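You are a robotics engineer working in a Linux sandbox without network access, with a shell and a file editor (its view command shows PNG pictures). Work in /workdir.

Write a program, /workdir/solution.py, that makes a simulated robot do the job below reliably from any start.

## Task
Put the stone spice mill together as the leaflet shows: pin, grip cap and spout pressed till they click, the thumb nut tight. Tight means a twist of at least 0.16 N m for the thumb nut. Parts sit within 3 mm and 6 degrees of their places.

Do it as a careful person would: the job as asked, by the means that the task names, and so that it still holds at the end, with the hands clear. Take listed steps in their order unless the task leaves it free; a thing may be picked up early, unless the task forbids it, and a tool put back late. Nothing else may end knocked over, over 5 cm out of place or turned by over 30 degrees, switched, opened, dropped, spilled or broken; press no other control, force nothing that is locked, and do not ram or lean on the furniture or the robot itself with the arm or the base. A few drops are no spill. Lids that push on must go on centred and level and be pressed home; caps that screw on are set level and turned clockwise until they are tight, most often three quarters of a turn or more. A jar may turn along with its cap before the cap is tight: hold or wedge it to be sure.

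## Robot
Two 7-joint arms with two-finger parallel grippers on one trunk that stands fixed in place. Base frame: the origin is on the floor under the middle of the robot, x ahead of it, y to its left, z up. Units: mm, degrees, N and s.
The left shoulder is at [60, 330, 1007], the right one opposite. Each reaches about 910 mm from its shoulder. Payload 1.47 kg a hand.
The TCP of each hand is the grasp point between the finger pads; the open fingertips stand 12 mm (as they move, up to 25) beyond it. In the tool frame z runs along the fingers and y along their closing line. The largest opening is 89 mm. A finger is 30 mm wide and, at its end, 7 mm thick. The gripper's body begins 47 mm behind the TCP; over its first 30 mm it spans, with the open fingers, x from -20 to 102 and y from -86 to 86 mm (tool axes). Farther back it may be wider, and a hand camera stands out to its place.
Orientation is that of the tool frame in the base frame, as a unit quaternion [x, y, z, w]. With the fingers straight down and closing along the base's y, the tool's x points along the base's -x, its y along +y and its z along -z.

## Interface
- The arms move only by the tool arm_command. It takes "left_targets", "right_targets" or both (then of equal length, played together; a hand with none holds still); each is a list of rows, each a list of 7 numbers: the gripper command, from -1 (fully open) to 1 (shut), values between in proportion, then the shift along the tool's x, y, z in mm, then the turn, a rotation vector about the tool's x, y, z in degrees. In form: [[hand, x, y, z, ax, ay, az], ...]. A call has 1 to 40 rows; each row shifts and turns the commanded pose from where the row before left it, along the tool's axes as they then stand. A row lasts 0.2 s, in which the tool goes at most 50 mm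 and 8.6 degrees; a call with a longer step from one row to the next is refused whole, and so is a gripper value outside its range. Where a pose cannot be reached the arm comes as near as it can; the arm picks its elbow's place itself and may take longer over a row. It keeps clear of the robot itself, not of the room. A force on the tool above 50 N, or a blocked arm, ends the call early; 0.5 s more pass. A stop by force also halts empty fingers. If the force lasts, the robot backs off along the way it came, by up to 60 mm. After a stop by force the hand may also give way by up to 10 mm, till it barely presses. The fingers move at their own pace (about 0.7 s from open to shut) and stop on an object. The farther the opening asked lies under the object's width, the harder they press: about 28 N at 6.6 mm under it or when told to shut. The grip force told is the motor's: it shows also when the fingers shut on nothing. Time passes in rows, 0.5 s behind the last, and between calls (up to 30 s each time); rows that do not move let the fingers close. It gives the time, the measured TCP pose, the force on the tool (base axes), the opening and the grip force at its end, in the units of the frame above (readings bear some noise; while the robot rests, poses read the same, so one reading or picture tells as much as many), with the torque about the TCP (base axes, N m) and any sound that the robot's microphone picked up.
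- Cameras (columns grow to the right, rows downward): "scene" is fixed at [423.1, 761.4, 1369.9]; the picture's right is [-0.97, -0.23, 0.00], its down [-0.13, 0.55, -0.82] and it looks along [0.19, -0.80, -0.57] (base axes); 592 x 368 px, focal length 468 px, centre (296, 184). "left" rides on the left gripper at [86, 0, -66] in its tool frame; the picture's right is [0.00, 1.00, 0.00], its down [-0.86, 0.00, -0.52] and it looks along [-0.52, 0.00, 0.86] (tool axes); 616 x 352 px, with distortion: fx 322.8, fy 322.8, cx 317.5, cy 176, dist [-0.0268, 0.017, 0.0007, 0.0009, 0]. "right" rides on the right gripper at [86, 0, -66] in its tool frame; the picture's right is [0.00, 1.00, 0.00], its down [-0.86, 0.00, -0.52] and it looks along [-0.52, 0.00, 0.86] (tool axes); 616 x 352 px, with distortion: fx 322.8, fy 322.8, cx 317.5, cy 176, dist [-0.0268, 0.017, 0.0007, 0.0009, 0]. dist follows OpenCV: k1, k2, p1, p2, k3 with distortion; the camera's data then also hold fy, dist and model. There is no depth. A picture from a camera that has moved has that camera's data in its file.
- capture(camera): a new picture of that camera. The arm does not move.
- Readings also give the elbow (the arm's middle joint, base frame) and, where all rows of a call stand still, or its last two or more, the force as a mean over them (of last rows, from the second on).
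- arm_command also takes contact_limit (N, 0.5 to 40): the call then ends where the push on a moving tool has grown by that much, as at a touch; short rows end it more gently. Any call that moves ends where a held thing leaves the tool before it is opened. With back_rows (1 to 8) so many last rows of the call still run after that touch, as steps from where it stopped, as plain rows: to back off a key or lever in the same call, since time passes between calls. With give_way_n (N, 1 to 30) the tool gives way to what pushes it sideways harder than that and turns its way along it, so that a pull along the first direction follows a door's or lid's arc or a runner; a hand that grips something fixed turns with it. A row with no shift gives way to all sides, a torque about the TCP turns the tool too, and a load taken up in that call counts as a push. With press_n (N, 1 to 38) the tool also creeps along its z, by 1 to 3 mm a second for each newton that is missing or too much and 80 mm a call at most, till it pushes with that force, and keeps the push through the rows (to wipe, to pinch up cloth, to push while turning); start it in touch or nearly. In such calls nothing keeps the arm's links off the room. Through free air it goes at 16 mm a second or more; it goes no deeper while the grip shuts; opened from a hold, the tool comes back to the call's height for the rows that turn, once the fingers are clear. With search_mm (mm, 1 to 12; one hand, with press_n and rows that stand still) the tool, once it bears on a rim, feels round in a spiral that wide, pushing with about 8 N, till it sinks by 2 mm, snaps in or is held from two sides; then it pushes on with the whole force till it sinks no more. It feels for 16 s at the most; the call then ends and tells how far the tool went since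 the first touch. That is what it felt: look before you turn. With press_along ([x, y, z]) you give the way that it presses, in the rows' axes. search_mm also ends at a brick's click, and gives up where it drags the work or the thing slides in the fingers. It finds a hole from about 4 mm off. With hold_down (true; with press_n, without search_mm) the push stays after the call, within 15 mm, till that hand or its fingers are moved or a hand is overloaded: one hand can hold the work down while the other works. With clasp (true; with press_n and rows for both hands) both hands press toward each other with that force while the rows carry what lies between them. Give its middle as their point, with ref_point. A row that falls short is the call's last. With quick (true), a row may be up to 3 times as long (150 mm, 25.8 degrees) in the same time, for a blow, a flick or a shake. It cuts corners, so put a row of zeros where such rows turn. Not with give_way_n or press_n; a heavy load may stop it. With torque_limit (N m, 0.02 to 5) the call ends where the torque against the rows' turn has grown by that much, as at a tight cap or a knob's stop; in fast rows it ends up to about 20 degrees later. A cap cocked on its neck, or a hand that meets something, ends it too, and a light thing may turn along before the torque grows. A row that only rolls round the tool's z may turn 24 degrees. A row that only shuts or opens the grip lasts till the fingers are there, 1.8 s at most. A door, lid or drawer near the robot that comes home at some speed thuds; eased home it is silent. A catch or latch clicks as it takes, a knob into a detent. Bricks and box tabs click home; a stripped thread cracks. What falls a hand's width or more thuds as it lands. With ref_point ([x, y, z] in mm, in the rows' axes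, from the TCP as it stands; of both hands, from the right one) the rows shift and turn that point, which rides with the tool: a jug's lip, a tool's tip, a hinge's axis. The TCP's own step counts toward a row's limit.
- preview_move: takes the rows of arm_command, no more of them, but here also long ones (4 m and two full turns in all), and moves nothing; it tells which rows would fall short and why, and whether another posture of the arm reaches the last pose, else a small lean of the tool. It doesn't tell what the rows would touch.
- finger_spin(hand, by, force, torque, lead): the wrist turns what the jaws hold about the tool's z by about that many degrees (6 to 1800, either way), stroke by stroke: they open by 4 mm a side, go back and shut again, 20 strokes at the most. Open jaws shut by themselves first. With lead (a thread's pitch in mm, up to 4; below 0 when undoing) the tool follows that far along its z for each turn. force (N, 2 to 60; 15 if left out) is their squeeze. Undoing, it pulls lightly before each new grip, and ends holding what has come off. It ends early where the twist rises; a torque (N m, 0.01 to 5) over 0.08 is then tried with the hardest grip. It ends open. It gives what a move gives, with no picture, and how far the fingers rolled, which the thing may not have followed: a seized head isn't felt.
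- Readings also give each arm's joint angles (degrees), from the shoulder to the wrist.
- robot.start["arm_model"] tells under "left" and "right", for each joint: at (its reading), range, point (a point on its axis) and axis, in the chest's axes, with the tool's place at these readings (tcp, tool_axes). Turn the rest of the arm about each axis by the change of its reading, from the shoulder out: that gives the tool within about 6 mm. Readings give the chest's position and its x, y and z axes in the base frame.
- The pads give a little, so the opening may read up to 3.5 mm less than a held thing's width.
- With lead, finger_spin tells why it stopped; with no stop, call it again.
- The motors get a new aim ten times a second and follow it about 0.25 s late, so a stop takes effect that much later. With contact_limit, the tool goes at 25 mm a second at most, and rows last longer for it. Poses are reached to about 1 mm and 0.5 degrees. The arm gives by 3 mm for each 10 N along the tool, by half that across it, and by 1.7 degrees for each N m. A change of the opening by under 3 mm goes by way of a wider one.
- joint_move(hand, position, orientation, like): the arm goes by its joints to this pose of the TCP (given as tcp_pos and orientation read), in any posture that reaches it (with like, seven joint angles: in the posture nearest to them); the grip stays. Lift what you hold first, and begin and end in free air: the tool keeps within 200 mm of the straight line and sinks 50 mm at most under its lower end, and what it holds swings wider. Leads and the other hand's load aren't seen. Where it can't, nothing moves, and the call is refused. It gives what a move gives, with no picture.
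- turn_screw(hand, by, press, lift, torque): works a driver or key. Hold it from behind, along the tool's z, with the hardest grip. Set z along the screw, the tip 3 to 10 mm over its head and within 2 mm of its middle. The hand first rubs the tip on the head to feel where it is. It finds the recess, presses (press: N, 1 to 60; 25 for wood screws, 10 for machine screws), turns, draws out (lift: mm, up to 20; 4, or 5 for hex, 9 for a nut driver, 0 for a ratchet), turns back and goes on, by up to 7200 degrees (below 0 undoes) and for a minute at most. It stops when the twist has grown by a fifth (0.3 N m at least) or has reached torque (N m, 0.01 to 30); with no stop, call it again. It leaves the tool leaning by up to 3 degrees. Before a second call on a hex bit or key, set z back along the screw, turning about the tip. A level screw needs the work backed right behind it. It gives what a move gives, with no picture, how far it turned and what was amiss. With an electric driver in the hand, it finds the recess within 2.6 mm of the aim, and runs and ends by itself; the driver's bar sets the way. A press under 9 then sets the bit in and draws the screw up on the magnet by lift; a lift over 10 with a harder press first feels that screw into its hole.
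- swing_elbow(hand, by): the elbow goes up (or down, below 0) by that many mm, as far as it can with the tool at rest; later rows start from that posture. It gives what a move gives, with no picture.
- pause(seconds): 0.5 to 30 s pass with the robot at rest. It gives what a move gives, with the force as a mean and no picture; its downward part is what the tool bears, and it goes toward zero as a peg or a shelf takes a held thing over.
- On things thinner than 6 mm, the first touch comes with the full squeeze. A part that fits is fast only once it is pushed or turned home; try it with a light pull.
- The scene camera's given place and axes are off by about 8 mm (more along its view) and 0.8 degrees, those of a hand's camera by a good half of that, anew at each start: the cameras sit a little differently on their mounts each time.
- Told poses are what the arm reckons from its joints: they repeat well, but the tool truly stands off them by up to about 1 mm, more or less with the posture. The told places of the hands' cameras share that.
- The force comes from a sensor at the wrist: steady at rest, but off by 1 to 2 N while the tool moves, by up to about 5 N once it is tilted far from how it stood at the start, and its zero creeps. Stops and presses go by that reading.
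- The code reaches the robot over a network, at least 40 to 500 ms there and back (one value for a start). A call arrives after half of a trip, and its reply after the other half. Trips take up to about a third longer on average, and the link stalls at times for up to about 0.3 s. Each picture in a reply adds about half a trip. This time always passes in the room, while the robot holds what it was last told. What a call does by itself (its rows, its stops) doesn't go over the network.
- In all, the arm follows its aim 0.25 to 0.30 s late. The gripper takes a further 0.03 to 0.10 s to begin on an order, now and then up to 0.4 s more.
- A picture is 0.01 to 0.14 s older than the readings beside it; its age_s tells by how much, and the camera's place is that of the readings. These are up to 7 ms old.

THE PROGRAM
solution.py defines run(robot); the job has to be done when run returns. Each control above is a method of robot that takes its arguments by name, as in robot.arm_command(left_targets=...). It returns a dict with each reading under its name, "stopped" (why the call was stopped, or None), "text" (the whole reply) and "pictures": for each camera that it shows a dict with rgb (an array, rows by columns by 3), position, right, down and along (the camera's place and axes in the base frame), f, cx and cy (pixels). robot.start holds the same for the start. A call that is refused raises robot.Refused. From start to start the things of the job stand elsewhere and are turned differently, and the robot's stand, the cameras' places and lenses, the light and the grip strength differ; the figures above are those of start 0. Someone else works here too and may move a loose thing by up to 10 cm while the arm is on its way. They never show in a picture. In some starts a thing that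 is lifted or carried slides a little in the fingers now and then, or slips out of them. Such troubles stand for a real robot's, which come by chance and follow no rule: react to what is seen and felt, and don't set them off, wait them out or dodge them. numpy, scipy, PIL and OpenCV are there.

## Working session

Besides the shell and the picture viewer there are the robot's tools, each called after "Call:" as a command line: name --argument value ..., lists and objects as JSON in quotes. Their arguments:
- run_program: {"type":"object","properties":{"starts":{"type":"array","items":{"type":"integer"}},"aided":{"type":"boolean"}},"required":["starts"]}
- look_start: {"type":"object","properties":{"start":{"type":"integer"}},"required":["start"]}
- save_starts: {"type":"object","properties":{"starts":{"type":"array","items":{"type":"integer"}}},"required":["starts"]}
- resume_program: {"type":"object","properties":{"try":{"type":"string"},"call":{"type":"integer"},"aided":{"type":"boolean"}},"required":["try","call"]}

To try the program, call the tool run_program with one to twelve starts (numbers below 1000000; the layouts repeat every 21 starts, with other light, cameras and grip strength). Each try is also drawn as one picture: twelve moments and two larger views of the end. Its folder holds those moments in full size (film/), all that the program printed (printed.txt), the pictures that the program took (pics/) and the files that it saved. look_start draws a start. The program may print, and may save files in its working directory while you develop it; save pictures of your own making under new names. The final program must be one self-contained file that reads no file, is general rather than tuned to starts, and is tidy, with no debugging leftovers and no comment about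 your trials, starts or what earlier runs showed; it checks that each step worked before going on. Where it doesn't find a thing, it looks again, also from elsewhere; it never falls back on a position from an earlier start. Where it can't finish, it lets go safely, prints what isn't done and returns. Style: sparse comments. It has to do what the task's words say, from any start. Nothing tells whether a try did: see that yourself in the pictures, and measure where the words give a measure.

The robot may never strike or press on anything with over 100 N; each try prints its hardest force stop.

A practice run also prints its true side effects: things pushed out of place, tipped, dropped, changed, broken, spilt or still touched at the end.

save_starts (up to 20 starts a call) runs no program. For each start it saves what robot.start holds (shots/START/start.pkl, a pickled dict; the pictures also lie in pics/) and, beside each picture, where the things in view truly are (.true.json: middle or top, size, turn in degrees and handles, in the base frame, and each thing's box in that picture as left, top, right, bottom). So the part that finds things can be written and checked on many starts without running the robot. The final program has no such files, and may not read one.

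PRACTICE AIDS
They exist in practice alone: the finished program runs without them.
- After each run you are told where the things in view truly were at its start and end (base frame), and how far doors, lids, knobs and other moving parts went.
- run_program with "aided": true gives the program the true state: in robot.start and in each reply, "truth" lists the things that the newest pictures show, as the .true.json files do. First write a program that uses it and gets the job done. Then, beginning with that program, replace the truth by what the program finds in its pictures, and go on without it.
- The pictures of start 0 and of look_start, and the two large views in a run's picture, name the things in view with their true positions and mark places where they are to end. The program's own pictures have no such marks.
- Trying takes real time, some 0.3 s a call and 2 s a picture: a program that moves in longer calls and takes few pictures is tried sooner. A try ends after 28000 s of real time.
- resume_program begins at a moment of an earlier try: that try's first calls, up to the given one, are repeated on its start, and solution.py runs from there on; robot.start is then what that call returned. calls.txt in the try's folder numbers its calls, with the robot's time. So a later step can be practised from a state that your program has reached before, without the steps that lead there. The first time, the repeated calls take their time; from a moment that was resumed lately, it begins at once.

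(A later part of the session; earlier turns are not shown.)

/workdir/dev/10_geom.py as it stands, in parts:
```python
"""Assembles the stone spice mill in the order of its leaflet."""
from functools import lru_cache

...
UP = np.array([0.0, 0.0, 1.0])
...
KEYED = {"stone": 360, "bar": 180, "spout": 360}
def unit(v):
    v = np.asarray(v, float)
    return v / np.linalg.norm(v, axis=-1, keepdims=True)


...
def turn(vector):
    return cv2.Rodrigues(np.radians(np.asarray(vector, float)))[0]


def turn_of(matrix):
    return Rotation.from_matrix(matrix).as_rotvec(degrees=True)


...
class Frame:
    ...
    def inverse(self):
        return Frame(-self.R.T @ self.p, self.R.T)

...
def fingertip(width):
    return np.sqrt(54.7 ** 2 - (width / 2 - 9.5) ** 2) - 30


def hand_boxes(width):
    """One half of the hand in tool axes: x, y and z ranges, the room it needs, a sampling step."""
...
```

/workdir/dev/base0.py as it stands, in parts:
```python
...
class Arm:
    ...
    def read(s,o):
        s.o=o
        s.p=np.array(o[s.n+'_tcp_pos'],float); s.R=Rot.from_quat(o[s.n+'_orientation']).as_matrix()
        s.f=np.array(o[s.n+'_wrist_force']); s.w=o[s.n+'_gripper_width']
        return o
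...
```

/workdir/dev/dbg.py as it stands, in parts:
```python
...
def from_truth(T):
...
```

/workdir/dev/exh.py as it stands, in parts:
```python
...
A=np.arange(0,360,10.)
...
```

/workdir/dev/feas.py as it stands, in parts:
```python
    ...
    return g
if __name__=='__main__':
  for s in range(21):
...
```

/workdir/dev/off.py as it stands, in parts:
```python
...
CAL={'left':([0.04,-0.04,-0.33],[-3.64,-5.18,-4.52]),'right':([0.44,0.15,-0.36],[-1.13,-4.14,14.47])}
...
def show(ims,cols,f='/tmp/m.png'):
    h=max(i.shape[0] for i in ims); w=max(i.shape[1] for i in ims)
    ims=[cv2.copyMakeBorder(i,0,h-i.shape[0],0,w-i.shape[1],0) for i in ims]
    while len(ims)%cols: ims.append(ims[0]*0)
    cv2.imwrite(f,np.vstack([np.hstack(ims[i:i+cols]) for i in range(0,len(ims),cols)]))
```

```bash
cd /workdir/dev; cat > 20_sight.py <<'E'


class Shape:
    """A solid of turned profiles (x, y, [(r, z), ...]) and boxes, less the cuts."""

    def __init__(self, *pieces, cuts=(), step=1.5):
        self.pieces = [(piece, self.raster(piece, -1), True) for piece in pieces]
        self.pieces += [(piece, self.raster(piece, 1), False) for piece in cuts]
        points, tangents, self.walls = [], [], []
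        for piece, _, solid in self.pieces:
            if len(piece) == 3:
                x, y, profile = piece
                for r, z in profile:
                    a = np.linspace(0, 2 * np.pi, int(np.clip(2 * np.pi * r / step, 16, 140)) if r else 0, endpoint=False)
                    points.append(np.c_[x + r * np.cos(a), y + r * np.sin(a), np.full(len(a), z)])
                    tangents.append(np.c_[-np.sin(a), np.cos(a), 0 * a])
                self.walls += [(x, y, *a, *b) for a, b in zip(profile, profile[1:])
                               if solid and a[0] and b[1] - a[1] > max(2.5, 2 * abs(b[0] - a[0]))]
                continue
            corners = np.array(list(product(*zip(piece[0::2], piece[1::2]))), float)
            for a, b in combinations(corners, 2):
                if np.count_nonzero(a != b) == 1:
                    along = stations(a, b, step)
                    points.append(along)
                    tangents.append(np.tile(unit(b - a), (len(along), 1)))
        points, tangents = np.vstack(points), np.vstack(tangents)
        around = np.array(list(product((-1, 1), repeat=3))) * 0.75
        filled = self.inside(points[:, None] + around).sum(1)
        crease = (filled > 0) & (filled < 8) & (filled != 4) | (filled == 0) & self.inside(points[:, None] + 2 * around).any(1)
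        self.points, self.tangents, self.step = points[crease], tangents[crease], step
        self.low, self.high = self.points.min(0), self.points.max(0)
        self.middle = (self.low + self.high) / 2

    @staticmethod
    def raster(piece, grow):
        if len(piece) != 3:
            return np.reshape(piece, (3, 2)) + 0.2 * grow * np.array([-1, 1])
        outline = np.round((np.array(piece[2]) + [0, 5]) * 8).astype(np.int32)
        grid = cv2.fillPoly(np.zeros(outline.max(0)[::-1] + 8, np.uint8), [outline], 1)
        return (cv2.dilate if grow > 0 else cv2.erode)(grid, np.ones((5, 5), np.uint8)) > 0

    def inside(self, points):
        x, y, z = np.moveaxis(points, -1, 0)
        result = np.zeros(x.shape, bool)
        for piece, grid, solid in self.pieces:
            if len(piece) == 3:
                r = np.minimum(np.hypot(x - piece[0], y - piece[1]) * 8 + 0.5, grid.shape[1] - 1)
                hit = grid[np.clip(z * 8 + 40.5, 0, len(grid) - 1).astype(int), r.astype(int)]
            else:
                hit = ((points > grid[:, 0]) & (points < grid[:, 1])).all(-1)
            result = result | hit if solid else result & ~hit
        return result

    def hides(self, points, eye):
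        rays = unit(eye - points) + 1e-9
        bounds = (np.array([self.low, self.high])[:, None] - points) / rays
        enter, leave = np.maximum(bounds.min(0).max(1), 0.7), bounds.max(0).min(1)
        hidden = leave > enter
        if hidden.any():
            enter, leave = enter[hidden], leave[hidden]
            count = int(np.clip((leave - enter).max() / 1.2, 4, 90))
            t = enter[:, None] + (leave - enter)[:, None] * np.linspace(0, 1, count) ** 1.3
            hidden[hidden] = self.inside(points[hidden, None] + t[..., None] * rays[hidden, None]).any(1)
        return hidden

    def edges(self, eye):
        """The creases and outlines that show from the eye: points and their directions."""
        points, tangents = [self.points], [self.tangents]
        for x, y, r0, z0, r1, z1 in self.walls:
            away = np.hypot(eye[0] - x, eye[1] - y)
            radius = r0 + (r1 - r0) * (eye[2] - z0) / (z1 - z0)
            if away > 1.2 * abs(radius):
                for side in (1, -1):
                    a = np.arctan2(eye[1] - y, eye[0] - x) + side * np.arccos(radius / away)
                    ends = np.array([[x + r * np.cos(a), y + r * np.sin(a), z] for r, z in ((r0, z0), (r1, z1))])
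                    points.append(stations(*ends, self.step))
                    tangents.append(np.tile(unit(ends[1] - ends[0]), (len(points[-1]), 1)))
        points, tangents = np.vstack(points), np.vstack(tangents)
        shown = ~self.hides(points, eye)
        return points[shown], tangents[shown]


def stations(a, b, step):
    count = int(np.clip(np.linalg.norm(b - a) / step, 2, 50))
    return a + (b - a) * (np.arange(count)[:, None] + 0.5) / count


def tube(inner, outer, top, foot=0, x=0, y=0):
    return x, y, [(inner, foot), (outer, foot), (outer, top), (inner, top)]


@lru_cache(maxsize=None)
def finger_shape(width):
    boxes = [(x0, x1, y0, y1, z0, z1) for x0, x1, y0, y1, z0, z1, *_ in hand_boxes(width)[:4]]
    boxes = [(x0 - 1, x1 + 1, *sorted((side * (y0 - 0.8), side * (y1 + 1.5))), z0, z1 + 0.5)
             for x0, x1, y0, y1, z0, z1 in boxes for side in (1, -1)]
    return Shape(*boxes, step=10)


class View:
    """A picture of a hand's camera, with the pose that the hand had."""

    def __init__(self, picture, hand):
        self.hand, self.tool, self.width = hand, hand.tool, hand.width
        self.screens = [(finger_shape(round(self.width)), self.tool)]
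        self.focal = np.array([picture["f"], picture.get("fy", picture["f"])], float)
        self.centre = np.array([picture["cx"], picture["cy"]], float)
        self.dist = np.array(picture.get("dist", np.zeros(5)), float)
        self.rgb = np.ascontiguousarray(picture["rgb"][..., :3], np.float32)
        self.size = np.array(self.rgb.shape[1::-1])

    @property
    def eye(self):
        return self.tool @ self.hand.mount

    def bend(self, flat):
        k1, k2, p1, p2, k3 = self.dist
        x, y = flat[..., 0], flat[..., 1]
        rr = np.minimum(x * x + y * y, 3)
        gain = 1 + rr * (k1 + rr * (k2 + rr * k3)) + 2 * p1 * y + 2 * p2 * x
        return np.stack([x * gain + p2 * rr, y * gain + p1 * rr], -1)

    def project(self, points, eye=None):
        seen = (eye or self.eye).inverse @ points
        return self.bend(seen[..., :2] / np.maximum(seen[..., 2:], 1)) * self.focal + self.centre

    def ground(self, pixels, z):
        """Where the rays of these pixels meet a level plane."""
        flat = target = (np.asarray(pixels, float) - self.centre) / self.focal
        for _ in range(4):
            flat = flat + target - self.bend(flat)
        eye = self.eye
        rays = np.concatenate([flat, np.ones_like(flat[..., :1])], -1) @ eye.R.T
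        return eye.p + rays * (z - eye.p[2]) / np.minimum(rays[..., 2:], -0.05)

    def within(self, pixels, margin=3):
        return ((pixels > margin) & (pixels < self.size - 1 - margin)).all(-1)

    def sample(self, image, pixels):
        flat = pixels.astype(np.float32).reshape(len(pixels), -1, 2)
        values = cv2.remap(image, flat, None, cv2.INTER_LINEAR, borderMode=cv2.BORDER_REPLICATE)
        return values.reshape(pixels.shape[:-1] + image.shape[2:])

    def clear(self, points, screens=()):
        shown = self.within(self.project(points))
        for shape, at in [*self.screens, *screens]:
            back = at.inverse
            shown[shown] = ~shape.hides(back @ points[shown], back @ self.eye.p)
        return shown

    def trace(self, at, points, tangents):
        """Pixels of edge points, and the unit normals of the edges there."""
        pixels = self.project(at @ points)
        along = unit(self.project(at @ (points + 0.3 * tangents)) - pixels + 1e-9)
        return pixels, along[:, ::-1] * [1, -1]

    def outline(self, shape, at, screens=()):
        points, tangents = shape.edges(at.inverse @ self.eye.p)
        steep = np.abs(np.sum(tangents * unit(at.inverse @ self.eye.p - points), 1))
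        shown = self.clear(at @ points, screens) & (steep < 0.97)
        return points[shown], tangents[shown]

    def snap(self, pixels, normals, reach):
        """The nearest strong colour step across each edge point, and how clear it is (0 to 1)."""
        offsets = np.arange(-reach - 1.5, reach + 1.6, 0.5)
        across = pixels[:, None] + offsets[:, None] * normals[:, None]
        beside = normals[:, None, ::-1] * [1, -1]
        colours = sum(self.sample(self.rgb, across + k * beside) for k in (-1.2, 0, 1.2)) / 3
        step = np.linalg.norm(colours[:, 4:] - colours[:, :-4], axis=-1)
        offsets, mid = offsets[3:-3], step[:, 1:-1]
        peaks = (mid >= step[:, :-2]) & (mid > step[:, 2:])
        best = (peaks * mid * np.exp(-(offsets / (reach + 0.5)) ** 2)).argmax(1)
        rows = np.arange(len(best))
        a, b, c = (step[rows, best + k] for k in range(3))
        found = offsets[best] + 0.25 * np.clip((a - c) / np.minimum(a - 2 * b + c, -1e-6), -1, 1)
        contrast = b / (colours[rows, best + 3].mean(-1) + 25)
        return pixels + found[:, None] * normals, peaks[rows, best] * np.clip(contrast / 0.3 - 0.2, 0, 1)

    @cached_property
    def grain(self):
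        """Per pixel, how sharp an edge is there, as a vector at twice its normal's angle."""
        soft = np.log(cv2.GaussianBlur(self.rgb, (0, 0), 0.7) + 25)
        gx, gy = (cv2.Sobel(soft, cv2.CV_32F, *d, scale=1 / 8) for d in ((1, 0), (0, 1)))
        xx, yy, xy = (gx * gx).sum(-1), (gy * gy).sum(-1), (gx * gy).sum(-1)
        level = 0.4 * (xx + yy) + cv2.GaussianBlur(xx + yy, (0, 0), 2) + 0.035 ** 2
        return np.dstack([xx - yy, 2 * xy]) / level[..., None]

    def slide(self, pixels, normals, reach):
        """How well the edges lie on the picture's for each shift up to the reach, in pixels."""
        span, pad = 2 * reach + 1, reach + 1
        grain = np.pad(self.grain, ((pad, pad), (pad, pad), (0, 0)))
        doubled = np.c_[normals[:, 0] ** 2 - normals[:, 1] ** 2, 2 * normals[:, 0] * normals[:, 1]].astype(np.float32)
        total = np.zeros((span, span), np.float32)
        for (u, v), (a, b) in zip(np.round(pixels).astype(int) + 1, doubled):
            patch = grain[v:v + span, u:u + span]
            total += a * patch[..., 0] + b * patch[..., 1]
        return total / max(len(pixels), 1)


def moved(at, change):
    return Frame(at.p + change[:3], turn(change[3:]) @ at.R)


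def solve(residuals, spreads):
    """The change that best explains the residuals (pixels); spreads tell how far each value may stray."""
    spreads = np.array(spreads, float)
    free, change = np.flatnonzero(spreads), np.zeros(len(spreads))
    base, weights = residuals(change)
    slopes = np.stack([(residuals(0.01 * np.eye(len(change))[k])[0] - base) / 0.01 for k in free], 1)
    for scale in (2, 1, 0.6, 0.5):
        trust = weights / (1 + ((base + slopes @ change[free]) / scale) ** 2) ** 2 / 2
        normal = slopes.T @ (slopes * trust[:, None]) + np.diag(spreads[free] ** -2)
        change[free] = -np.linalg.solve(normal, slopes.T @ (base * trust))
    return change
E
sed -i 's/^from functools import lru_cache/from functools import cached_property, lru_cache\nfrom itertools import combinations, product/' 10_geom.py
cat > lib.py <<'E'
import os,glob,pickle,json,sys,time
_d=os.path.dirname(os.path.abspath(__file__))
for _f in sorted(glob.glob(_d+'/[0-9][0-9]_*.py')): exec(compile(open(_f).read(),_f,'exec'))
exec(open(_d+'/dbg.py').read())
from off import show
np.set_printoptions(precision=2,suppress=True,linewidth=170)
NOMINAL=Frame([86,0,-66],Rotation.from_matrix(np.array([[0,1,0],[-0.8563,0,-0.5165],[-0.5165,0,0.8563]]).T).as_matrix())
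BA=json.load(open(_d+'/ba.json'))
try: CAL=json.load(open(_d+'/cal.json'))
except Exception: CAL=BA
class FH:
    def __init__(s,name,cal=None):
        s.name=name; s.part=None; s.mount=NOMINAL if cal is None else NOMINAL@Frame(cal[3:6],turn(cal[:3]))
def load(f,hand=None,own=False):
    f=sorted(glob.glob(f))[0]; o=pickle.load(open(f,'rb')); n=list(o['pictures'])[0]; P=dict(o['pictures'][n]); P['rgb']=cv2.imdecode(P['png'],1)
    s=f.split('start')[1].split('/')[0]; h=hand or FH(n,CAL.get(s+n)); l=o['last']
    if own or (hand is None and s+n not in CAL): h.mount=Frame(*o['mount'])
    h.tool=Frame(l[n+'_tcp_pos'],Rotation.from_quat(l[n+'_orientation']).as_matrix()); h.width=float(l[n+'_gripper_width'])
    v=View(P,h); v.truth=from_truth(o.get('truth',[])); v.o=o; v.file=f; return v
def draw(v,items,sc=2,box=None,gamma=.8):
    im=(255*(v.rgb[...,::-1]/255)**gamma).astype(np.uint8); uvs=[]
    for it in items:
        uvs.append(it if isinstance(it,np.ndarray) else v.project(it[1]@v.outline(*it)[0]))
    if box is None: x0,y0,x1,y1=0,0,*v.size
    else:
        c=np.vstack(uvs[:1]); c=(c.min(0)+c.max(0))/2 if len(c) else v.size/2
        x0,y0=np.clip(np.round(c-box).astype(int),0,np.maximum(v.size-2*box,0)); x1,y1=x0+2*box,y0+2*box
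    im=cv2.resize(im[y0:y1,x0:x1],None,fx=sc,fy=sc,interpolation=cv2.INTER_CUBIC)
    for k,uv in enumerate(uvs):
        for u in np.round((uv-[x0,y0]+.5)*sc-.5).astype(int):
            if 0<=u[0]<im.shape[1]-1 and 0<=u[1]<im.shape[0]-1: im[u[1]:u[1]+2,u[0]:u[0]+2]=[(0,255,0),(255,0,255),(255,255,0),(0,0,255)][k%4]
    return im
E
cat > t1.py <<'E'
from lib import *
mill=Shape((-90,160,-90,90,0,15),(0,0,[(0,79),(85.5,79),(85.5,101),(82,101),(82,82),(0,82)]),(0,0,[(5.5,82),(60.8,82),(60.8,104),(5.5,104)]),tube(0,60,79,15),
  tube(27.2,31,19,15,114),tube(0,2.5,91,82,76,9),tube(0,2.5,91,82,76,-9),cuts=[(79,90,-21,21,82,110)],step=3)
ims=[]
for f in ['../runs/011_start1/*right_ring.pkl','../runs/011_start3/*left_mill3.pkl']:
    v=load(f); t=time.time(); ims.append(draw(v,[(mill,v.truth['base'])],2)); print(time.time()-t)
show(ims,1)
E
python3 t1.py
```

```text
0.02853870391845703
0.025826692581176758
```

View /tmp/m.png

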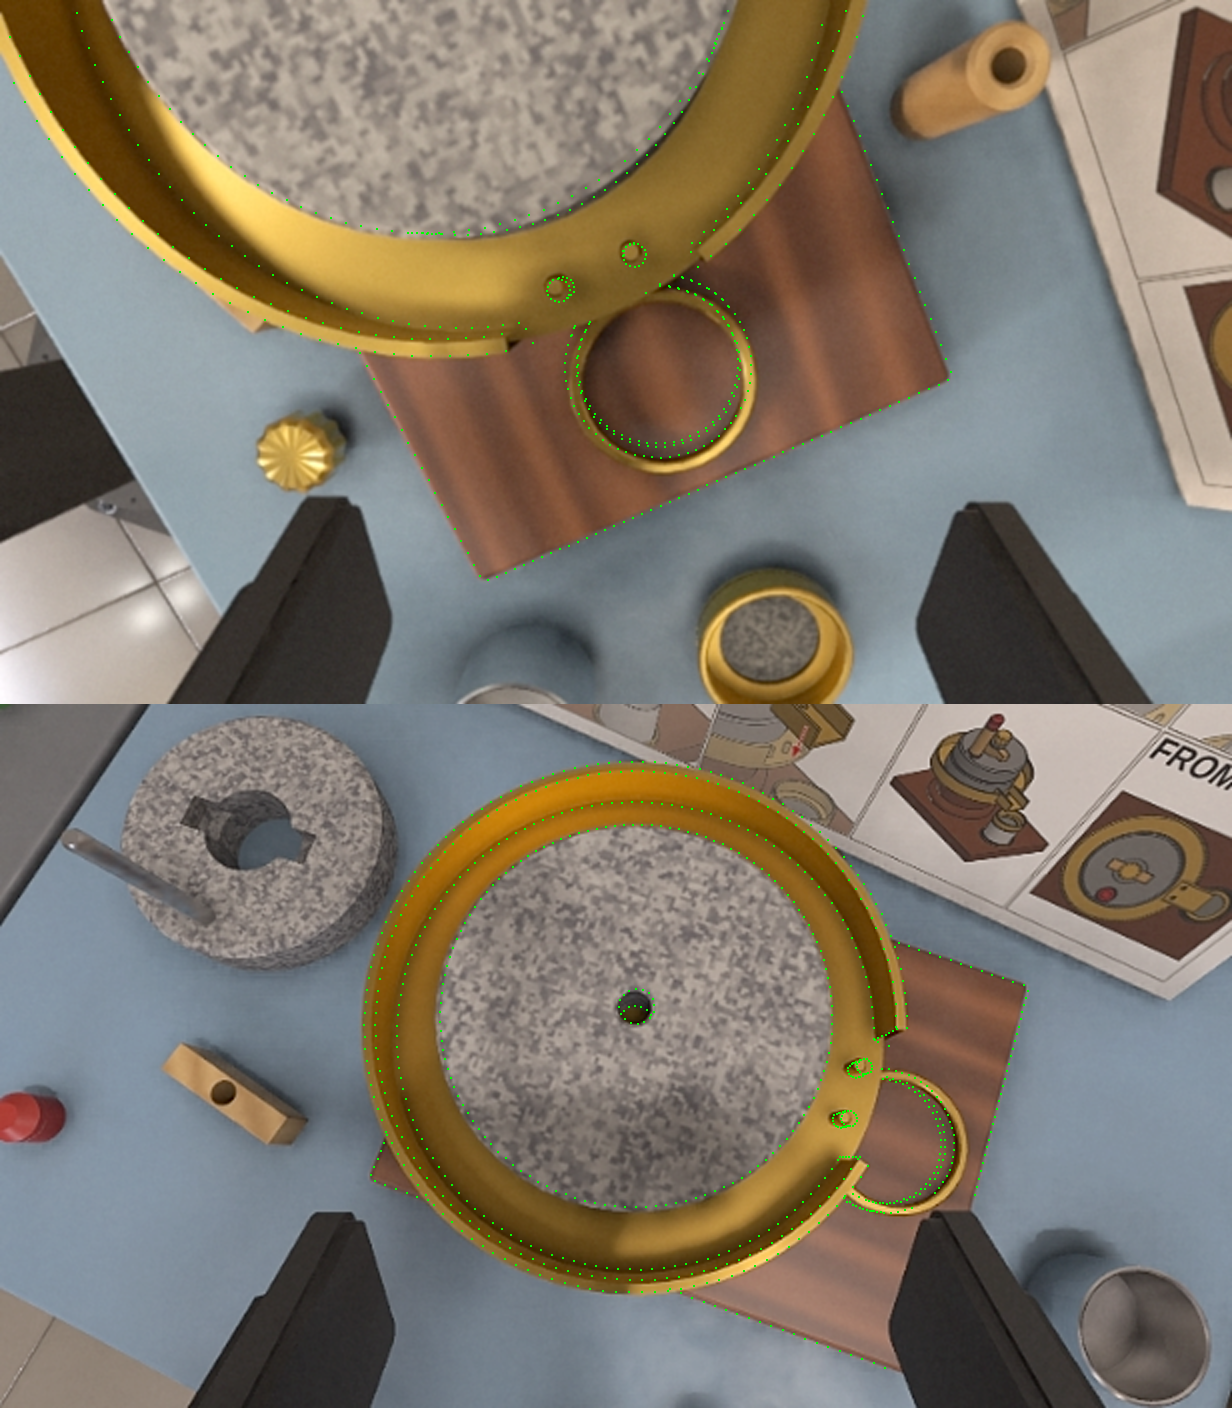

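```bash
cd /workdir/dev; cat > t2.py <<'E'
from lib import *
from collections import defaultdict
def circ(x,y,r,z,n):
    a=np.linspace(0,2*np.pi,n,endpoint=False); rad=np.c_[np.cos(a),np.sin(a),0*a]
    return dict(P=[x,y,z]+r*rad,T=np.c_[-np.sin(a),np.cos(a),0*a],D=[rad,np.tile(UP,(n,1))]+([np.tile([1.,0,0],(n,1))] if x else []),v=np.array([r,z]+([x] if x else []),float))
def seg(a,b,d,v,n=20):
    a,b=np.array(a,float),np.array(b,float); return dict(P=a+(b-a)*np.linspace(0,1,n)[:,None],T=np.tile(unit(b-a),(n,1)),D=[np.tile(np.array(k,float),(n,1)) for k in d],v=np.array(v,float))
X,Y=[1,0,0],[0,1,0]
G={'rimo':circ(0,0,85.5,101,90),'rimi':circ(0,0,82,101,90),'stone':circ(0,0,60.8,104,80),'hole':circ(0,0,5.5,104,16),'ringi':circ(118,0,27.2,19,40),'ringo':circ(118,0,31,19,40),
 'st1':circ(76,9,2.5,91,12),'st2':circ(76,-9,2.5,91,12),'floor':circ(0,0,85.5,82,140),'foot':circ(0,0,61,82,60),
 'bx1':seg([160,-85,15],[160,85,15],[X,UP],[160,15]),'bx0':seg([-90,-85,15],[-90,85,15],[X,UP],[-90,15]),'by1':seg([-85,90,15],[155,90,15],[Y,UP],[90,15]),'by0':seg([-85,-90,15],[155,-90,15],[Y,UP],[-90,15])}
for k in ('rimo','rimi'):
    m=~((G[k]['P'][:,0]>0)&(abs(G[k]['P'][:,1])<24)); G[k]={a:([d[m] for d in b] if a=='D' else b if a=='v' else b[m]) for a,b in G[k].items()}
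m=(G['floor']['P'][:,0]>0)&(abs(G['floor']['P'][:,1])<18); G['floor']={a:([d[m] for d in b] if a=='D' else b if a=='v' else b[m]) for a,b in G['floor'].items()}
F={'A':seg([14.5,2.5,-1],[14.5,5.5,-1],[X,UP],[14.5,-1],5),'B':seg([15.5,6.5,-5],[15.5,6.5,-14],[X,Y],[15.5,6.5],10),'D':seg([8,13,-10],[8,13,-24],[X,Y],[8,13],10),
 'E':seg([-10,0,-1],[10,0,-1],[Y,UP],[0,-1],12),'F':seg([-14.5,0,-5],[-14.5,0,-22],[X,Y],[-14.5,0],12),'C':seg([8,9.5,-6],[8,12,-6],[X,UP],[8,-6],4)}
mill=Shape((-89,159,-89,89,0,14),(0,0,[(0,79),(85,79),(85,100),(82.5,100),(82.5,81),(0,81)]),(0,0,[(6,82),(60,82),(60,103),(6,103)]),tube(0,60,79,15),cuts=[(79,90,-21,21,82,110)],step=3)
cams=[]
for d in sorted(glob.glob('../runs/011_start*')):
    s=d.split('start')[1]
    for n in ('left','right'):
        c=list(BA[s+n]); c[2]=0; h=FH(n,c)
        V=[load(f,h) for f in sorted(glob.glob(f'{d}/*{n}_mill*.pkl')+glob.glob(f'{d}/*{n}_ring*.pkl'))]
        V=[v for v in V if np.allclose(v.truth['base'].p,V[-1].truth['base'].p)]
        FV=[load(f,h) for f in sorted(glob.glob(f'{d}/*{n}_fing*.pkl')+glob.glob(f'{d}/*{n}_survey1.pkl'))]
        cams.append([s+n,h,V,FV,V[-1].truth['base']])
def frames(v):
    w=v.width; return [(v.tool@Frame([0,sd*w/2,fingertip(w)],np.diag([1.,sd,1]))) for sd in (1,-1)]
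for it in range(7):
    acc=defaultdict(list); use=it>=3
    for cam in cams:
        key,h,V,FV,base=cam; M=[]
        for v in V:
            for k,g in G.items():
                m=v.clear(base@g['P'],[(mill,base)])
                if m.sum()<3: continue
                uv,n=v.trace(base,g['P'][m],g['T'][m]); t,w=v.snap(uv,n,4 if it==0 else 2); M.append((v,k,m,n,t,w,None))
        for v in FV:
            for at in frames(v):
                for k,g in F.items():
                    if v.width<20 and k in 'EF': continue
                    m=v.within(v.project(at@g['P']))
                    if m.sum()<3: continue
                    uv,n=v.trace(at,g['P'][m],g['T'][m]); t,w=v.snap(uv,n,5 if it<3 else 2); M.append((v,k,m,n,t,w,at))
        def res(c):
            mt=h.mount@Frame(c[:3],turn(c[3:6])); b=moved(base,c[6:]); R=[];W=[]
            for v,k,m,n,t,w,at in M:
                if at is not None and not use: continue
                R.append(((v.project((at or b)@(F if at else G)[k]['P'][m],v.tool@mt)-t)*n).sum(1)); W.append(w)
            return np.concatenate(R),np.concatenate(W)
        c=solve(res,[9,9,9,1,1,1,5,5,5,0,0,3]); h.mount=h.mount@Frame(c[:3],turn(c[3:6])); cam[4]=base=moved(base,c[6:])
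        for v,k,m,n,t,w,at in M:
            g=(F if at else G)[k]; P=g['P'][m]; a=at or base; r=((v.project(a@P)-t)*n).sum(1)
            J=np.stack([((v.project(a@(P+.01*d[m]))-t)*n).sum(1)-r for d in g['D']],1)/.01; acc[k].append(np.c_[r,w,J])
    for k,L in acc.items():
        L=np.vstack(L); g=(F if k in F else G)[k]
        c=solve(lambda c:(L[:,0]+L[:,2:]@c,L[:,1]),[.3 if k in F else 1]*len(g['D']))
        g['P']=g['P']+sum(d*x for d,x in zip(g['D'],c)); g['v']=g['v']+c
        if it in(2,6): r=L[:,0]+L[:,2:]@c; print(k,g['v'],'mad',np.median(abs(r[L[:,1]>.3])).round(2),'w',L[:,1].mean().round(2),end=' | ')
    if it in(2,6): print('\n',np.array([c[4].p[2] for c in cams])-730,flush=True)
out={}
for key,h,*_ in cams:
    d=NOMINAL.inverse@h.mount; out[key]=[*turn_of(d.R),*d.p]
json.dump(out,open('cal.json','w')); A=np.array(list(out.values())); print(A.mean(0),A.std(0)); print((A-np.array([BA[k] for k in out])).std(0),(A-np.array([BA[k] for k in out])).mean(0))
E
time python3 t2.py
```

```text
rimo [ 85.67 100.1 ] mad 0.2 w 0.97 | rimi [ 82.43 100.37] mad 0.21 w 0.87 | stone [ 61.69 101.8 ] mad 0.3 w 0.95 | hole [  5.3  103.38] mad 0.25 w 1.0 | ringi [ 27.25  22.42 118.7 ] mad 0.26 w 0.99 | ringo [ 29.92  19.87 117.02] mad 0.69 w 0.98 | st1 [ 1.91 90.56 75.36] mad 0.47 w 0.76 | st2 [ 1.94 90.77 75.32] mad 0.46 w 0.76 | floor [85.74 82.1 ] mad 0.17 w 0.95 | bx1 [159.35  16.24] mad 0.22 w 0.99 | bx0 [-89.81  15.19] mad 0.27 w 0.96 | by1 [89.33 16.76] mad 0.29 w 0.93 | by0 [-89.6   15.75] mad 0.23 w 0.94 | A [15.21 -0.8 ] mad 0.73 w 1.0 | B [15.56  7.01] mad 0.74 w 0.99 | D [ 7.57 13.92] mad 0.82 w 0.98 | E [ 0.01 -0.28] mad 0.71 w 0.98 | F [-14.87   0.12] mad 0.77 w 0.91 | C [ 8.13 -5.85] mad 2.58 w 0.3 | 
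 [ 0.33 -0.43 -0.24 -0.54 -0.43 -0.36 -0.45  0.97 -0.36 -0.74 -0.47  0.61 -1.22 -0.28 -0.47 -0.35 -1.42  0.24 -0.91  0.03 -0.98 -0.69 -0.25 -0.37]
rimo [85.77 99.83] mad 0.2 w 0.99 | rimi [ 82.54 100.07] mad 0.21 w 0.86 | stone [ 61.77 101.55] mad 0.3 w 0.96 | hole [  5.3  103.09] mad 0.23 w 1.0 | ringi [ 27.27  22.18 118.84] mad 0.26 w 0.99 | ringo [ 29.63  20.21 117.07] mad 0.67 w 0.98 | st1 [ 1.43 90.33 74.83] mad 0.31 w 0.81 | st2 [ 1.91 90.53 75.4 ] mad 0.47 w 0.77 | floor [85.87 81.81] mad 0.17 w 0.95 | bx1 [159.51  16.04] mad 0.22 w 0.99 | bx0 [-89.76  15.29] mad 0.25 w 0.97 | by1 [89.34 16.67] mad 0.29 w 0.93 | by0 [-89.69  15.57] mad 0.23 w 0.94 | A [15.64 -1.4 ] mad 0.29 w 0.98 | B [15.76  6.95] mad 0.14 w 0.95 | D [ 7.69 13.92] mad 0.17 w 0.94 | E [-0.02 -0.61] mad 0.18 w 0.97 | F [-14.79   0.06] mad 0.15 w 0.88 | C [ 8.11 -5.89] mad 0.94 w 0.15 | 
 [ 0.54 -0.16 -0.15 -0.51 -0.38 -0.25 -0.26 -0.85 -0.03 -0.33  0.01  0.6  -2.02  0.   -0.31 -0.53 -1.24  0.62 -0.2  -0.68 -0.57 -0.42  0.19 -0.92]
[-0.1   0.14  0.03 -0.05 -0.36  1.92] [0.38 0.29 0.28 2.72 2.6  4.65]
[0.1  0.08 0.9  0.48 0.53 1.11] [-0.01 -0.04  0.36  0.03 -0.16  0.68]
real	0m19.217s
user	0m18.778s
sys	0m0.544s
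```

```bash
cd /workdir/dev; cat > t3.py <<'E'
from lib import *
FE=[([15.6,2.5,-1.4],[15.6,5.5,-1.4],4),([15.76,6.95,-5],[15.76,6.95,-14],8),([7.7,13.92,-10],[7.7,13.92,-24],8),([-10,0,-.6],[10,0,-.6],10),([-14.8,.06,-5],[-14.8,.06,-22],10)]
P0=np.vstack([np.linspace(a,b,n) for a,b,n in FE]); T0=np.vstack([np.tile(unit(np.subtract(b,a)),(n,1)) for a,b,n in FE])
def fp(w): 
    k=len(P0) if w>20 else 20
    P=P0[:k]+[0,w/2,fingertip(w)]; return np.vstack([P,P*[1,-1,1]]),np.vstack([T0[:k],T0[:k]*[1,-1,1]])
E=[]
for d in sorted(glob.glob('../runs/011_start*')):
    s=d.split('start')[1]
    for n in ('left','right'):
        h=FH(n); FV=[load(f,h) for f in sorted(glob.glob(f'{d}/*{n}_fing*.pkl')+glob.glob(f'{d}/*{n}_survey1.pkl'))]
        best=[]
        for dz in np.arange(-24,24.1,1.5):
            h.mount=NOMINAL@Frame([0,0,dz]); tot=0
            for v in FV:
                P,T=fp(v.width); uv,nn=v.trace(v.tool,P,T); m=v.within(uv); tot=tot+v.slide(uv[m],nn[m],40)*m.sum()
            j,i=np.unravel_index(tot.argmax(),tot.shape); best.append((tot.max(),dz,i-40,j-40))
        sc,dz,du,dv=max(best); depth=(NOMINAL.inverse@[8,0,15])[2]-dz
        h.mount=NOMINAL@Frame([-du*depth/323,-dv*depth/323,dz])
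        for reach in (5,3,2,2):
            M=[]
            for v in FV:
                P,T=fp(v.width); uv,nn=v.trace(v.tool,P,T); m=v.within(uv); M.append((v,P[m],nn[m],*v.snap(uv[m],nn[m],reach)))
            res=lambda c:(np.concatenate([((v.project(P,h.mount@Frame(c[:3],turn(c[3:])))-t)*nn).sum(1) for v,P,nn,t,w in M]),np.concatenate([m[4] for m in M]))
            c=solve(res,[9,9,9,.3,.3,.3]); h.mount=h.mount@Frame(c[:3],turn(c[3:]))
        ref=FH(n,CAL[s+n]).mount; dd=ref.inverse@h.mount
        e=[(h.mount@(ref.inverse@p))-p for p in np.array([[0,0,20],[10,0,70.]])]
        E.append([*turn_of(dd.R),*dd.p,*e[0],*e[1],sc])
E=np.array(E); print(E.std(0)); print(abs(E).max(0)); print(E[:,-1])
E
time python3 t3.py
```

```text
[ 0.25  0.09  0.1   0.3   0.5   0.29  0.1   0.19  0.23  0.31  0.15  0.25 20.88]
[  0.64   0.25   0.31   1.12   1.4    1.06   0.24   0.94   0.95   0.78   0.63   1.04 208.72]
[156.61 167.83 208.72 151.19 170.06 123.04 206.2  129.81 197.19 171.11 196.5  194.18 171.37 175.56 185.08 196.6  165.66 184.45 168.03 176.1  186.22 180.19 194.09 172.71]
real	0m3.688s
user	0m3.776s
sys	0m0.072s
```

```bash
cd /workdir/dev; cat > 22_shapes.py <<'E'


SHAPES = {
    "base": Shape((-89.7, 159.6, -89.6, 89.6, 0, 16.5), tube(0, 60, 80, 16.5), tube(27.2, 30.4, 22.5, 16.5, 118),
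                  (0, 0, [(0, 80), (85.8, 80), (85.8, 100), (82.6, 100), (82.6, 82), (0, 82)]),
                  (0, 0, [(5.4, 82), (61.8, 82), (61.8, 102), (59, 104), (5.4, 104)]),
                  tube(0, 2.2, 91, 82, 75.7, 9), tube(0, 2.2, 91, 82, 75.7, -9),
                  cuts=[(79.5, 90, -21, 21, 82, 110)], step=3),
    "rest": Shape((-95, 95, -20, 20, 0, 6), (-95, -55, -20, 20, 0, 26), (-11, 1, -20, 20, 0, 13), (54, 66, -20, 20, 0, 13),
                  cuts=[tube(0, 5.5, 27, 5, -75)], step=3),
    "pin": Shape((0, 0, [(0, 0), (5, 0), (5, 62), (4, 62), (4, 75.5), (0, 76)])),
    "spacer": Shape(tube(6, 10, 16)),
    "stone": Shape((0, 0, [(20, 0), (60, 0), (60, 25), (58, 27), (20, 27)]), tube(0, 4, 96.5, 26, 0, -45),
                   cuts=[(-31.5, 31.5, -7.8, 7.8, 16, 30)], step=2),
    "bar": Shape((-30, 30, -7.3, 7.3, 0, 20), cuts=[tube(0, 5.6, 20)]),
    "steel": Shape(tube(6.2, 13, 4)),
    "nut": Shape((0, 0, [(4, 0), (9, 0), (9, 6), (13.4, 6), (13.4, 17), (0, 19), (0, 12), (4, 12)])),
    "leather": Shape(tube(4.8, 13, 5)),
    "grip": Shape((0, 0, [(5.3, 0), (10, 0), (11, 2), (11, 53), (10, 55), (5.3, 55)])),
    "cap": Shape((0, 0, [(4.3, 0), (11, 0), (11, 14), (6, 18.5), (0, 19), (0, 12), (4.3, 12)])),
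    "cup": Shape((0, 0, [(0, 0), (26, 0), (26, 36), (23.8, 36), (23.8, 2), (0, 2)]), step=2),
    "sieve": Shape((0, 0, [(0, 0), (23, 0), (23, 7), (28, 7), (28, 21), (25, 21), (25, 9), (19.8, 9), (19.8, 2), (0, 2)]), step=2),
    "spout": Shape((-24.5, 24.5, -19, 19, 0, 3), (-24.5, 24.5, 15.7, 19, 0, 18), (-24.5, 24.5, -19, -15.7, 0, 18),
                   cuts=[tube(0, 3.3, 3, 0, -15.7, 9), tube(0, 3.3, 3, 0, -15.7, -9)]),
}
E
cat > t4.py <<'E'
from lib import *
from collections import defaultdict
def refine(views,name,at,spreads,reaches=(3,2,1.5),screens=()):
    for reach in reaches:
        M=[]
        for v in views:
            P,T=v.outline(SHAPES[name],at,screens)
            if len(P)>5: uv,n=v.trace(at,P,T); M.append((v,P,n,*v.snap(uv,n,reach)))
        if not M: return at,M
        at=moved(at,solve(lambda c:(np.concatenate([((v.project(moved(at,c)@P)-t)*n).sum(1) for v,P,n,t,w in M]),np.concatenate([m[4] for m in M])),spreads))
    return at,M
if __name__=='__main__':
  ALL=[]
  for d in sorted(glob.glob('../runs/011_start*')):
    V=[load(f) for f in sorted(glob.glob(f'{d}/*_mill*.pkl')+glob.glob(f'{d}/*_ring*.pkl')+glob.glob(f'{d}/*spout_pre.pkl'))]; ALL+=V
  ALL+=[load(f) for f in glob.glob('../runs/008_start0/*_pre.pkl')]
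  ims=[]
  for name in sys.argv[1:]:
    c=[]
    for v in ALL:
        if name in v.truth and v.truth[name].p[2]<750:
            p=v.truth[name]@SHAPES[name].middle; d=p-v.eye.p; el=np.degrees(np.arctan2(np.hypot(*d[:2]),-d[2]))
            if v.within(v.project(p),45) and v.clear(p[None],[(SHAPES['base'],v.truth['base'])] if 'base' in v.truth else [])[0]: c.append((np.linalg.norm(d),el,v))
    for lo,hi in ((0,25),(25,45),(45,90)):
        cc=[k for k in c if lo<=k[1]<hi] or c
        dist,el,v=min(cc,key=lambda k:k[0])
        at,M=refine([v],name,v.truth[name],[2,2,0,0,0,2 if name in KEYED else 0])
        box=int(np.linalg.norm(SHAPES[name].high-SHAPES[name].low)*.55*323/dist)+3
        im=draw(v,[v.project(at@v.outline(SHAPES[name],at)[0][::2])],250/(2*box),min(box,170)); im=cv2.resize(im,(250,250)); cv2.putText(im,f'{name} {el:.0f}',(2,14),0,.5,(255,255,255)); ims.append(im)
  show(ims,6)
E
python3 t4.py pin spacer stone bar steel nut leather grip cap cup sieve spout
```

```text
(no output)
```

View /tmp/m.png

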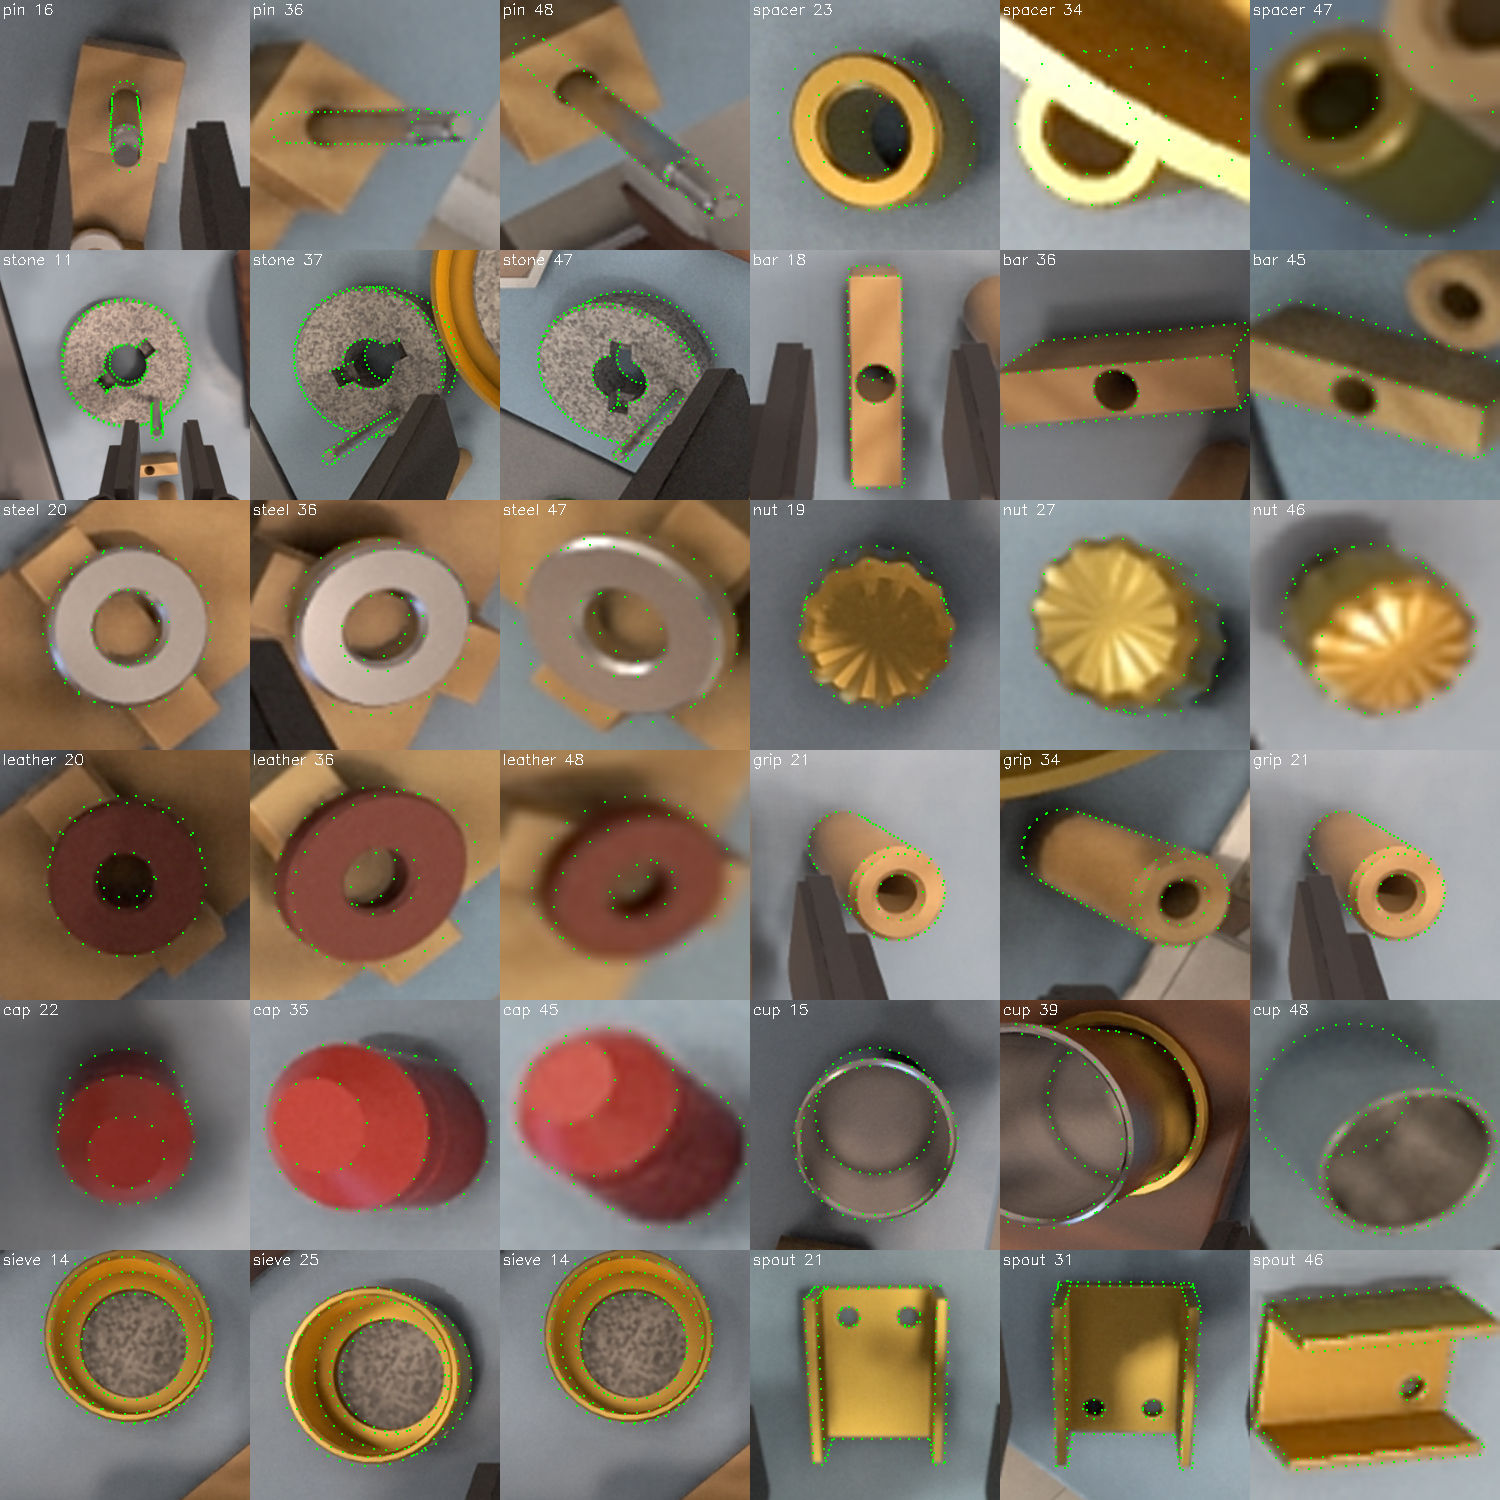

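```bash
cd /workdir/dev; cat > t5.py <<'E'
from t4 import *
ZS={}
sets=[]
for d in sorted(glob.glob('../runs/011_start*')):
  for n in ('left','right'):
    V=[load(f) for f in sorted(glob.glob(f'{d}/*{n}_mill*.pkl')+glob.glob(f'{d}/*{n}_ring*.pkl')+glob.glob(f'{d}/*{n}_survey*.pkl'))]; sets.append(V)
sets+=[[load(f)] for f in glob.glob('../runs/008_start0/*_pre.pkl')+glob.glob('../runs/011*/*_pre.pkl')+glob.glob('../runs/010_start[05]/*_pre.pkl')+glob.glob('../runs/010_start12/*_pre.pkl')]
for name in sys.argv[1:]:
    acc=defaultdict(list); S=SHAPES[name]; errs=[]
    for V in sets:
        W=[v for v in V if name in v.truth and v.truth[name].p[2]<750 and np.linalg.norm(v.truth[name].p-v.eye.p)<330]
        if not W: continue
        at0=W[-1].truth[name]; W=[v for v in W if np.allclose(v.truth[name].p,at0.p)]
        scr=[(SHAPES[k],f) for k,f in W[-1].truth.items() if k!=name and k in SHAPES]
        at,M=refine(W,name,at0,[2,2,0,0,0,2 if name in KEYED or name=='rest' else 0],(2,1.5),scr); errs.append(at.p[:2]-at0.p[:2])
        for v,P,n,t,w in M:
            r=((v.project(at@P)-t)*n).sum(1); sc=np.linalg.norm(at.p-v.eye.p)/323
            for piece,_,_ in S.pieces:
                if len(piece)!=3: continue
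                x,y,pr=piece; rad=(P-[x,y,0])*[1,1,0]; rr=np.linalg.norm(rad,axis=1)
                for R,Z in pr:
                    m=(abs(rr-R)<.01)&(abs(P[:,2]-Z)<.01)
                    if R and m.any():
                        J=np.stack([((v.project(at@(P[m]+.01*d))-t[m])*n[m]).sum(1)-r[m] for d in (rad[m]/R,UP)],1)/.01
                        acc[(R,Z)].append(np.c_[r[m],w[m],J,np.full(m.sum(),sc)])
    print(name,len(errs),'err',np.std(errs,0),end=': ')
    for k,L in sorted(acc.items(),key=lambda k:-k[0][1]):
        L=np.vstack(L)
        if len(L)<30: continue
        c=solve(lambda c:(L[:,0]+L[:,2:4]@c,L[:,1]),[1,1]); r=L[:,0]+L[:,2:4]@c
        print(f'{k}->({k[0]+c[0]:.1f},{k[1]+c[1]:.1f}) mad {np.median(abs(r[L[:,1]>.2])):.2f} w {L[:,1].mean():.2f}',end=' | ')
    print(flush=True)
E
time python3 t5.py pin spacer stone bar steel nut leather grip cap cup sieve spout rest
```

```text
pin 14 err [0.08 0.18]: 
spacer 22 err [0.65 0.38]: (10, 16)->(9.4,15.5) mad 0.30 w 0.89 | (6, 16)->(5.9,15.6) mad 0.27 w 0.95 | (6, 0)->(5.9,-0.0) mad 0.43 w 0.64 | (10, 0)->(9.8,-0.0) mad 0.27 w 0.74 | 
stone 10 err [0.26 0.29]: (4, 96.5)->(3.9,96.3) mad 0.88 w 0.32 | (58, 27)->(58.1,26.7) mad 0.77 w 0.51 | (20, 27)->(19.8,26.5) mad 0.26 w 0.99 | (60, 25)->(59.8,23.8) mad 0.31 w 0.57 | (60, 0)->(59.7,0.2) mad 0.28 w 0.51 | (20, 0)->(19.9,0.6) mad 0.28 w 0.80 | 
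bar 19 err [0.44 0.61]: (5.6, 20)->(5.4,19.8) mad 0.16 w 1.00 | (5.6, 0)->(5.6,0.0) mad 0.22 w 0.81 | 
steel 23 err [0.14 0.14]: (13, 4)->(13.0,3.6) mad 0.57 w 0.56 | (6.2, 4)->(6.2,3.7) mad 0.53 w 0.65 | (6.2, 0)->(6.2,0.3) mad 0.62 w 0.84 | (13, 0)->(12.8,-0.3) mad 0.45 w 0.72 | 
nut 23 err [0.38 0.32]: (13.4, 17)->(13.4,16.8) mad 0.35 w 0.91 | (13.4, 6)->(13.5,7.0) mad 0.43 w 0.70 | (9, 0)->(8.7,-0.2) mad 0.35 w 0.93 | 
leather 23 err [0.19 0.37]: (13, 5)->(12.8,4.2) mad 0.41 w 0.58 | (4.8, 5)->(4.8,4.9) mad 0.67 w 0.69 | (4.8, 0)->(4.7,-0.0) mad 0.36 w 0.80 | (13, 0)->(13.0,0.2) mad 0.22 w 0.72 | 
grip 23 err [0.54 0.58]: (10, 55)->(9.8,55.0) mad 0.38 w 0.69 | (5.3, 55)->(5.7,55.3) mad 0.44 w 0.89 | (11, 53)->(10.9,53.0) mad 0.23 w 0.84 | (11, 2)->(10.9,1.5) mad 0.24 w 0.77 | (10, 0)->(10.3,0.3) mad 0.26 w 0.76 | 
cap 20 err [0.33 0.27]: (6, 18.5)->(6.0,18.7) mad 0.14 w 0.56 | (11, 14)->(10.9,13.5) mad 0.18 w 0.97 | (11, 0)->(10.7,-0.0) mad 0.19 w 0.96 | 
cup 31 err [0.4  0.42]: (26, 36)->(25.9,35.8) mad 0.29 w 0.77 | (23.8, 36)->(23.8,35.9) mad 0.27 w 0.85 | (23.8, 2)->(23.9,2.8) mad 0.38 w 0.48 | (26, 0)->(25.7,-0.2) mad 0.44 w 0.39 | 
sieve 27 err [0.28 0.4 ]: (28, 21)->(27.7,20.6) mad 0.38 w 0.74 | (25, 21)->(25.1,20.7) mad 0.49 w 0.86 | (25, 9)->(25.0,8.9) mad 0.49 w 0.65 | (19.8, 9)->(19.3,8.6) mad 0.44 w 0.74 | (28, 7)->(27.8,6.6) mad 0.50 w 0.67 | (19.8, 2)->(19.7,3.3) mad 0.61 w 0.69 | 
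spout 25 err [0.38 0.41]: (3.3, 3)->(3.1,2.6) mad 0.29 w 0.97 | (3.3, 0)->(3.3,0.6) mad 0.59 w 0.89 | 
rest 20 err [0.36 0.44]: (5.5, 27)->(5.6,26.7) mad 0.71 w 0.58 | 
real	0m3.161s
user	0m2.903s
sys	0m0.408s
```

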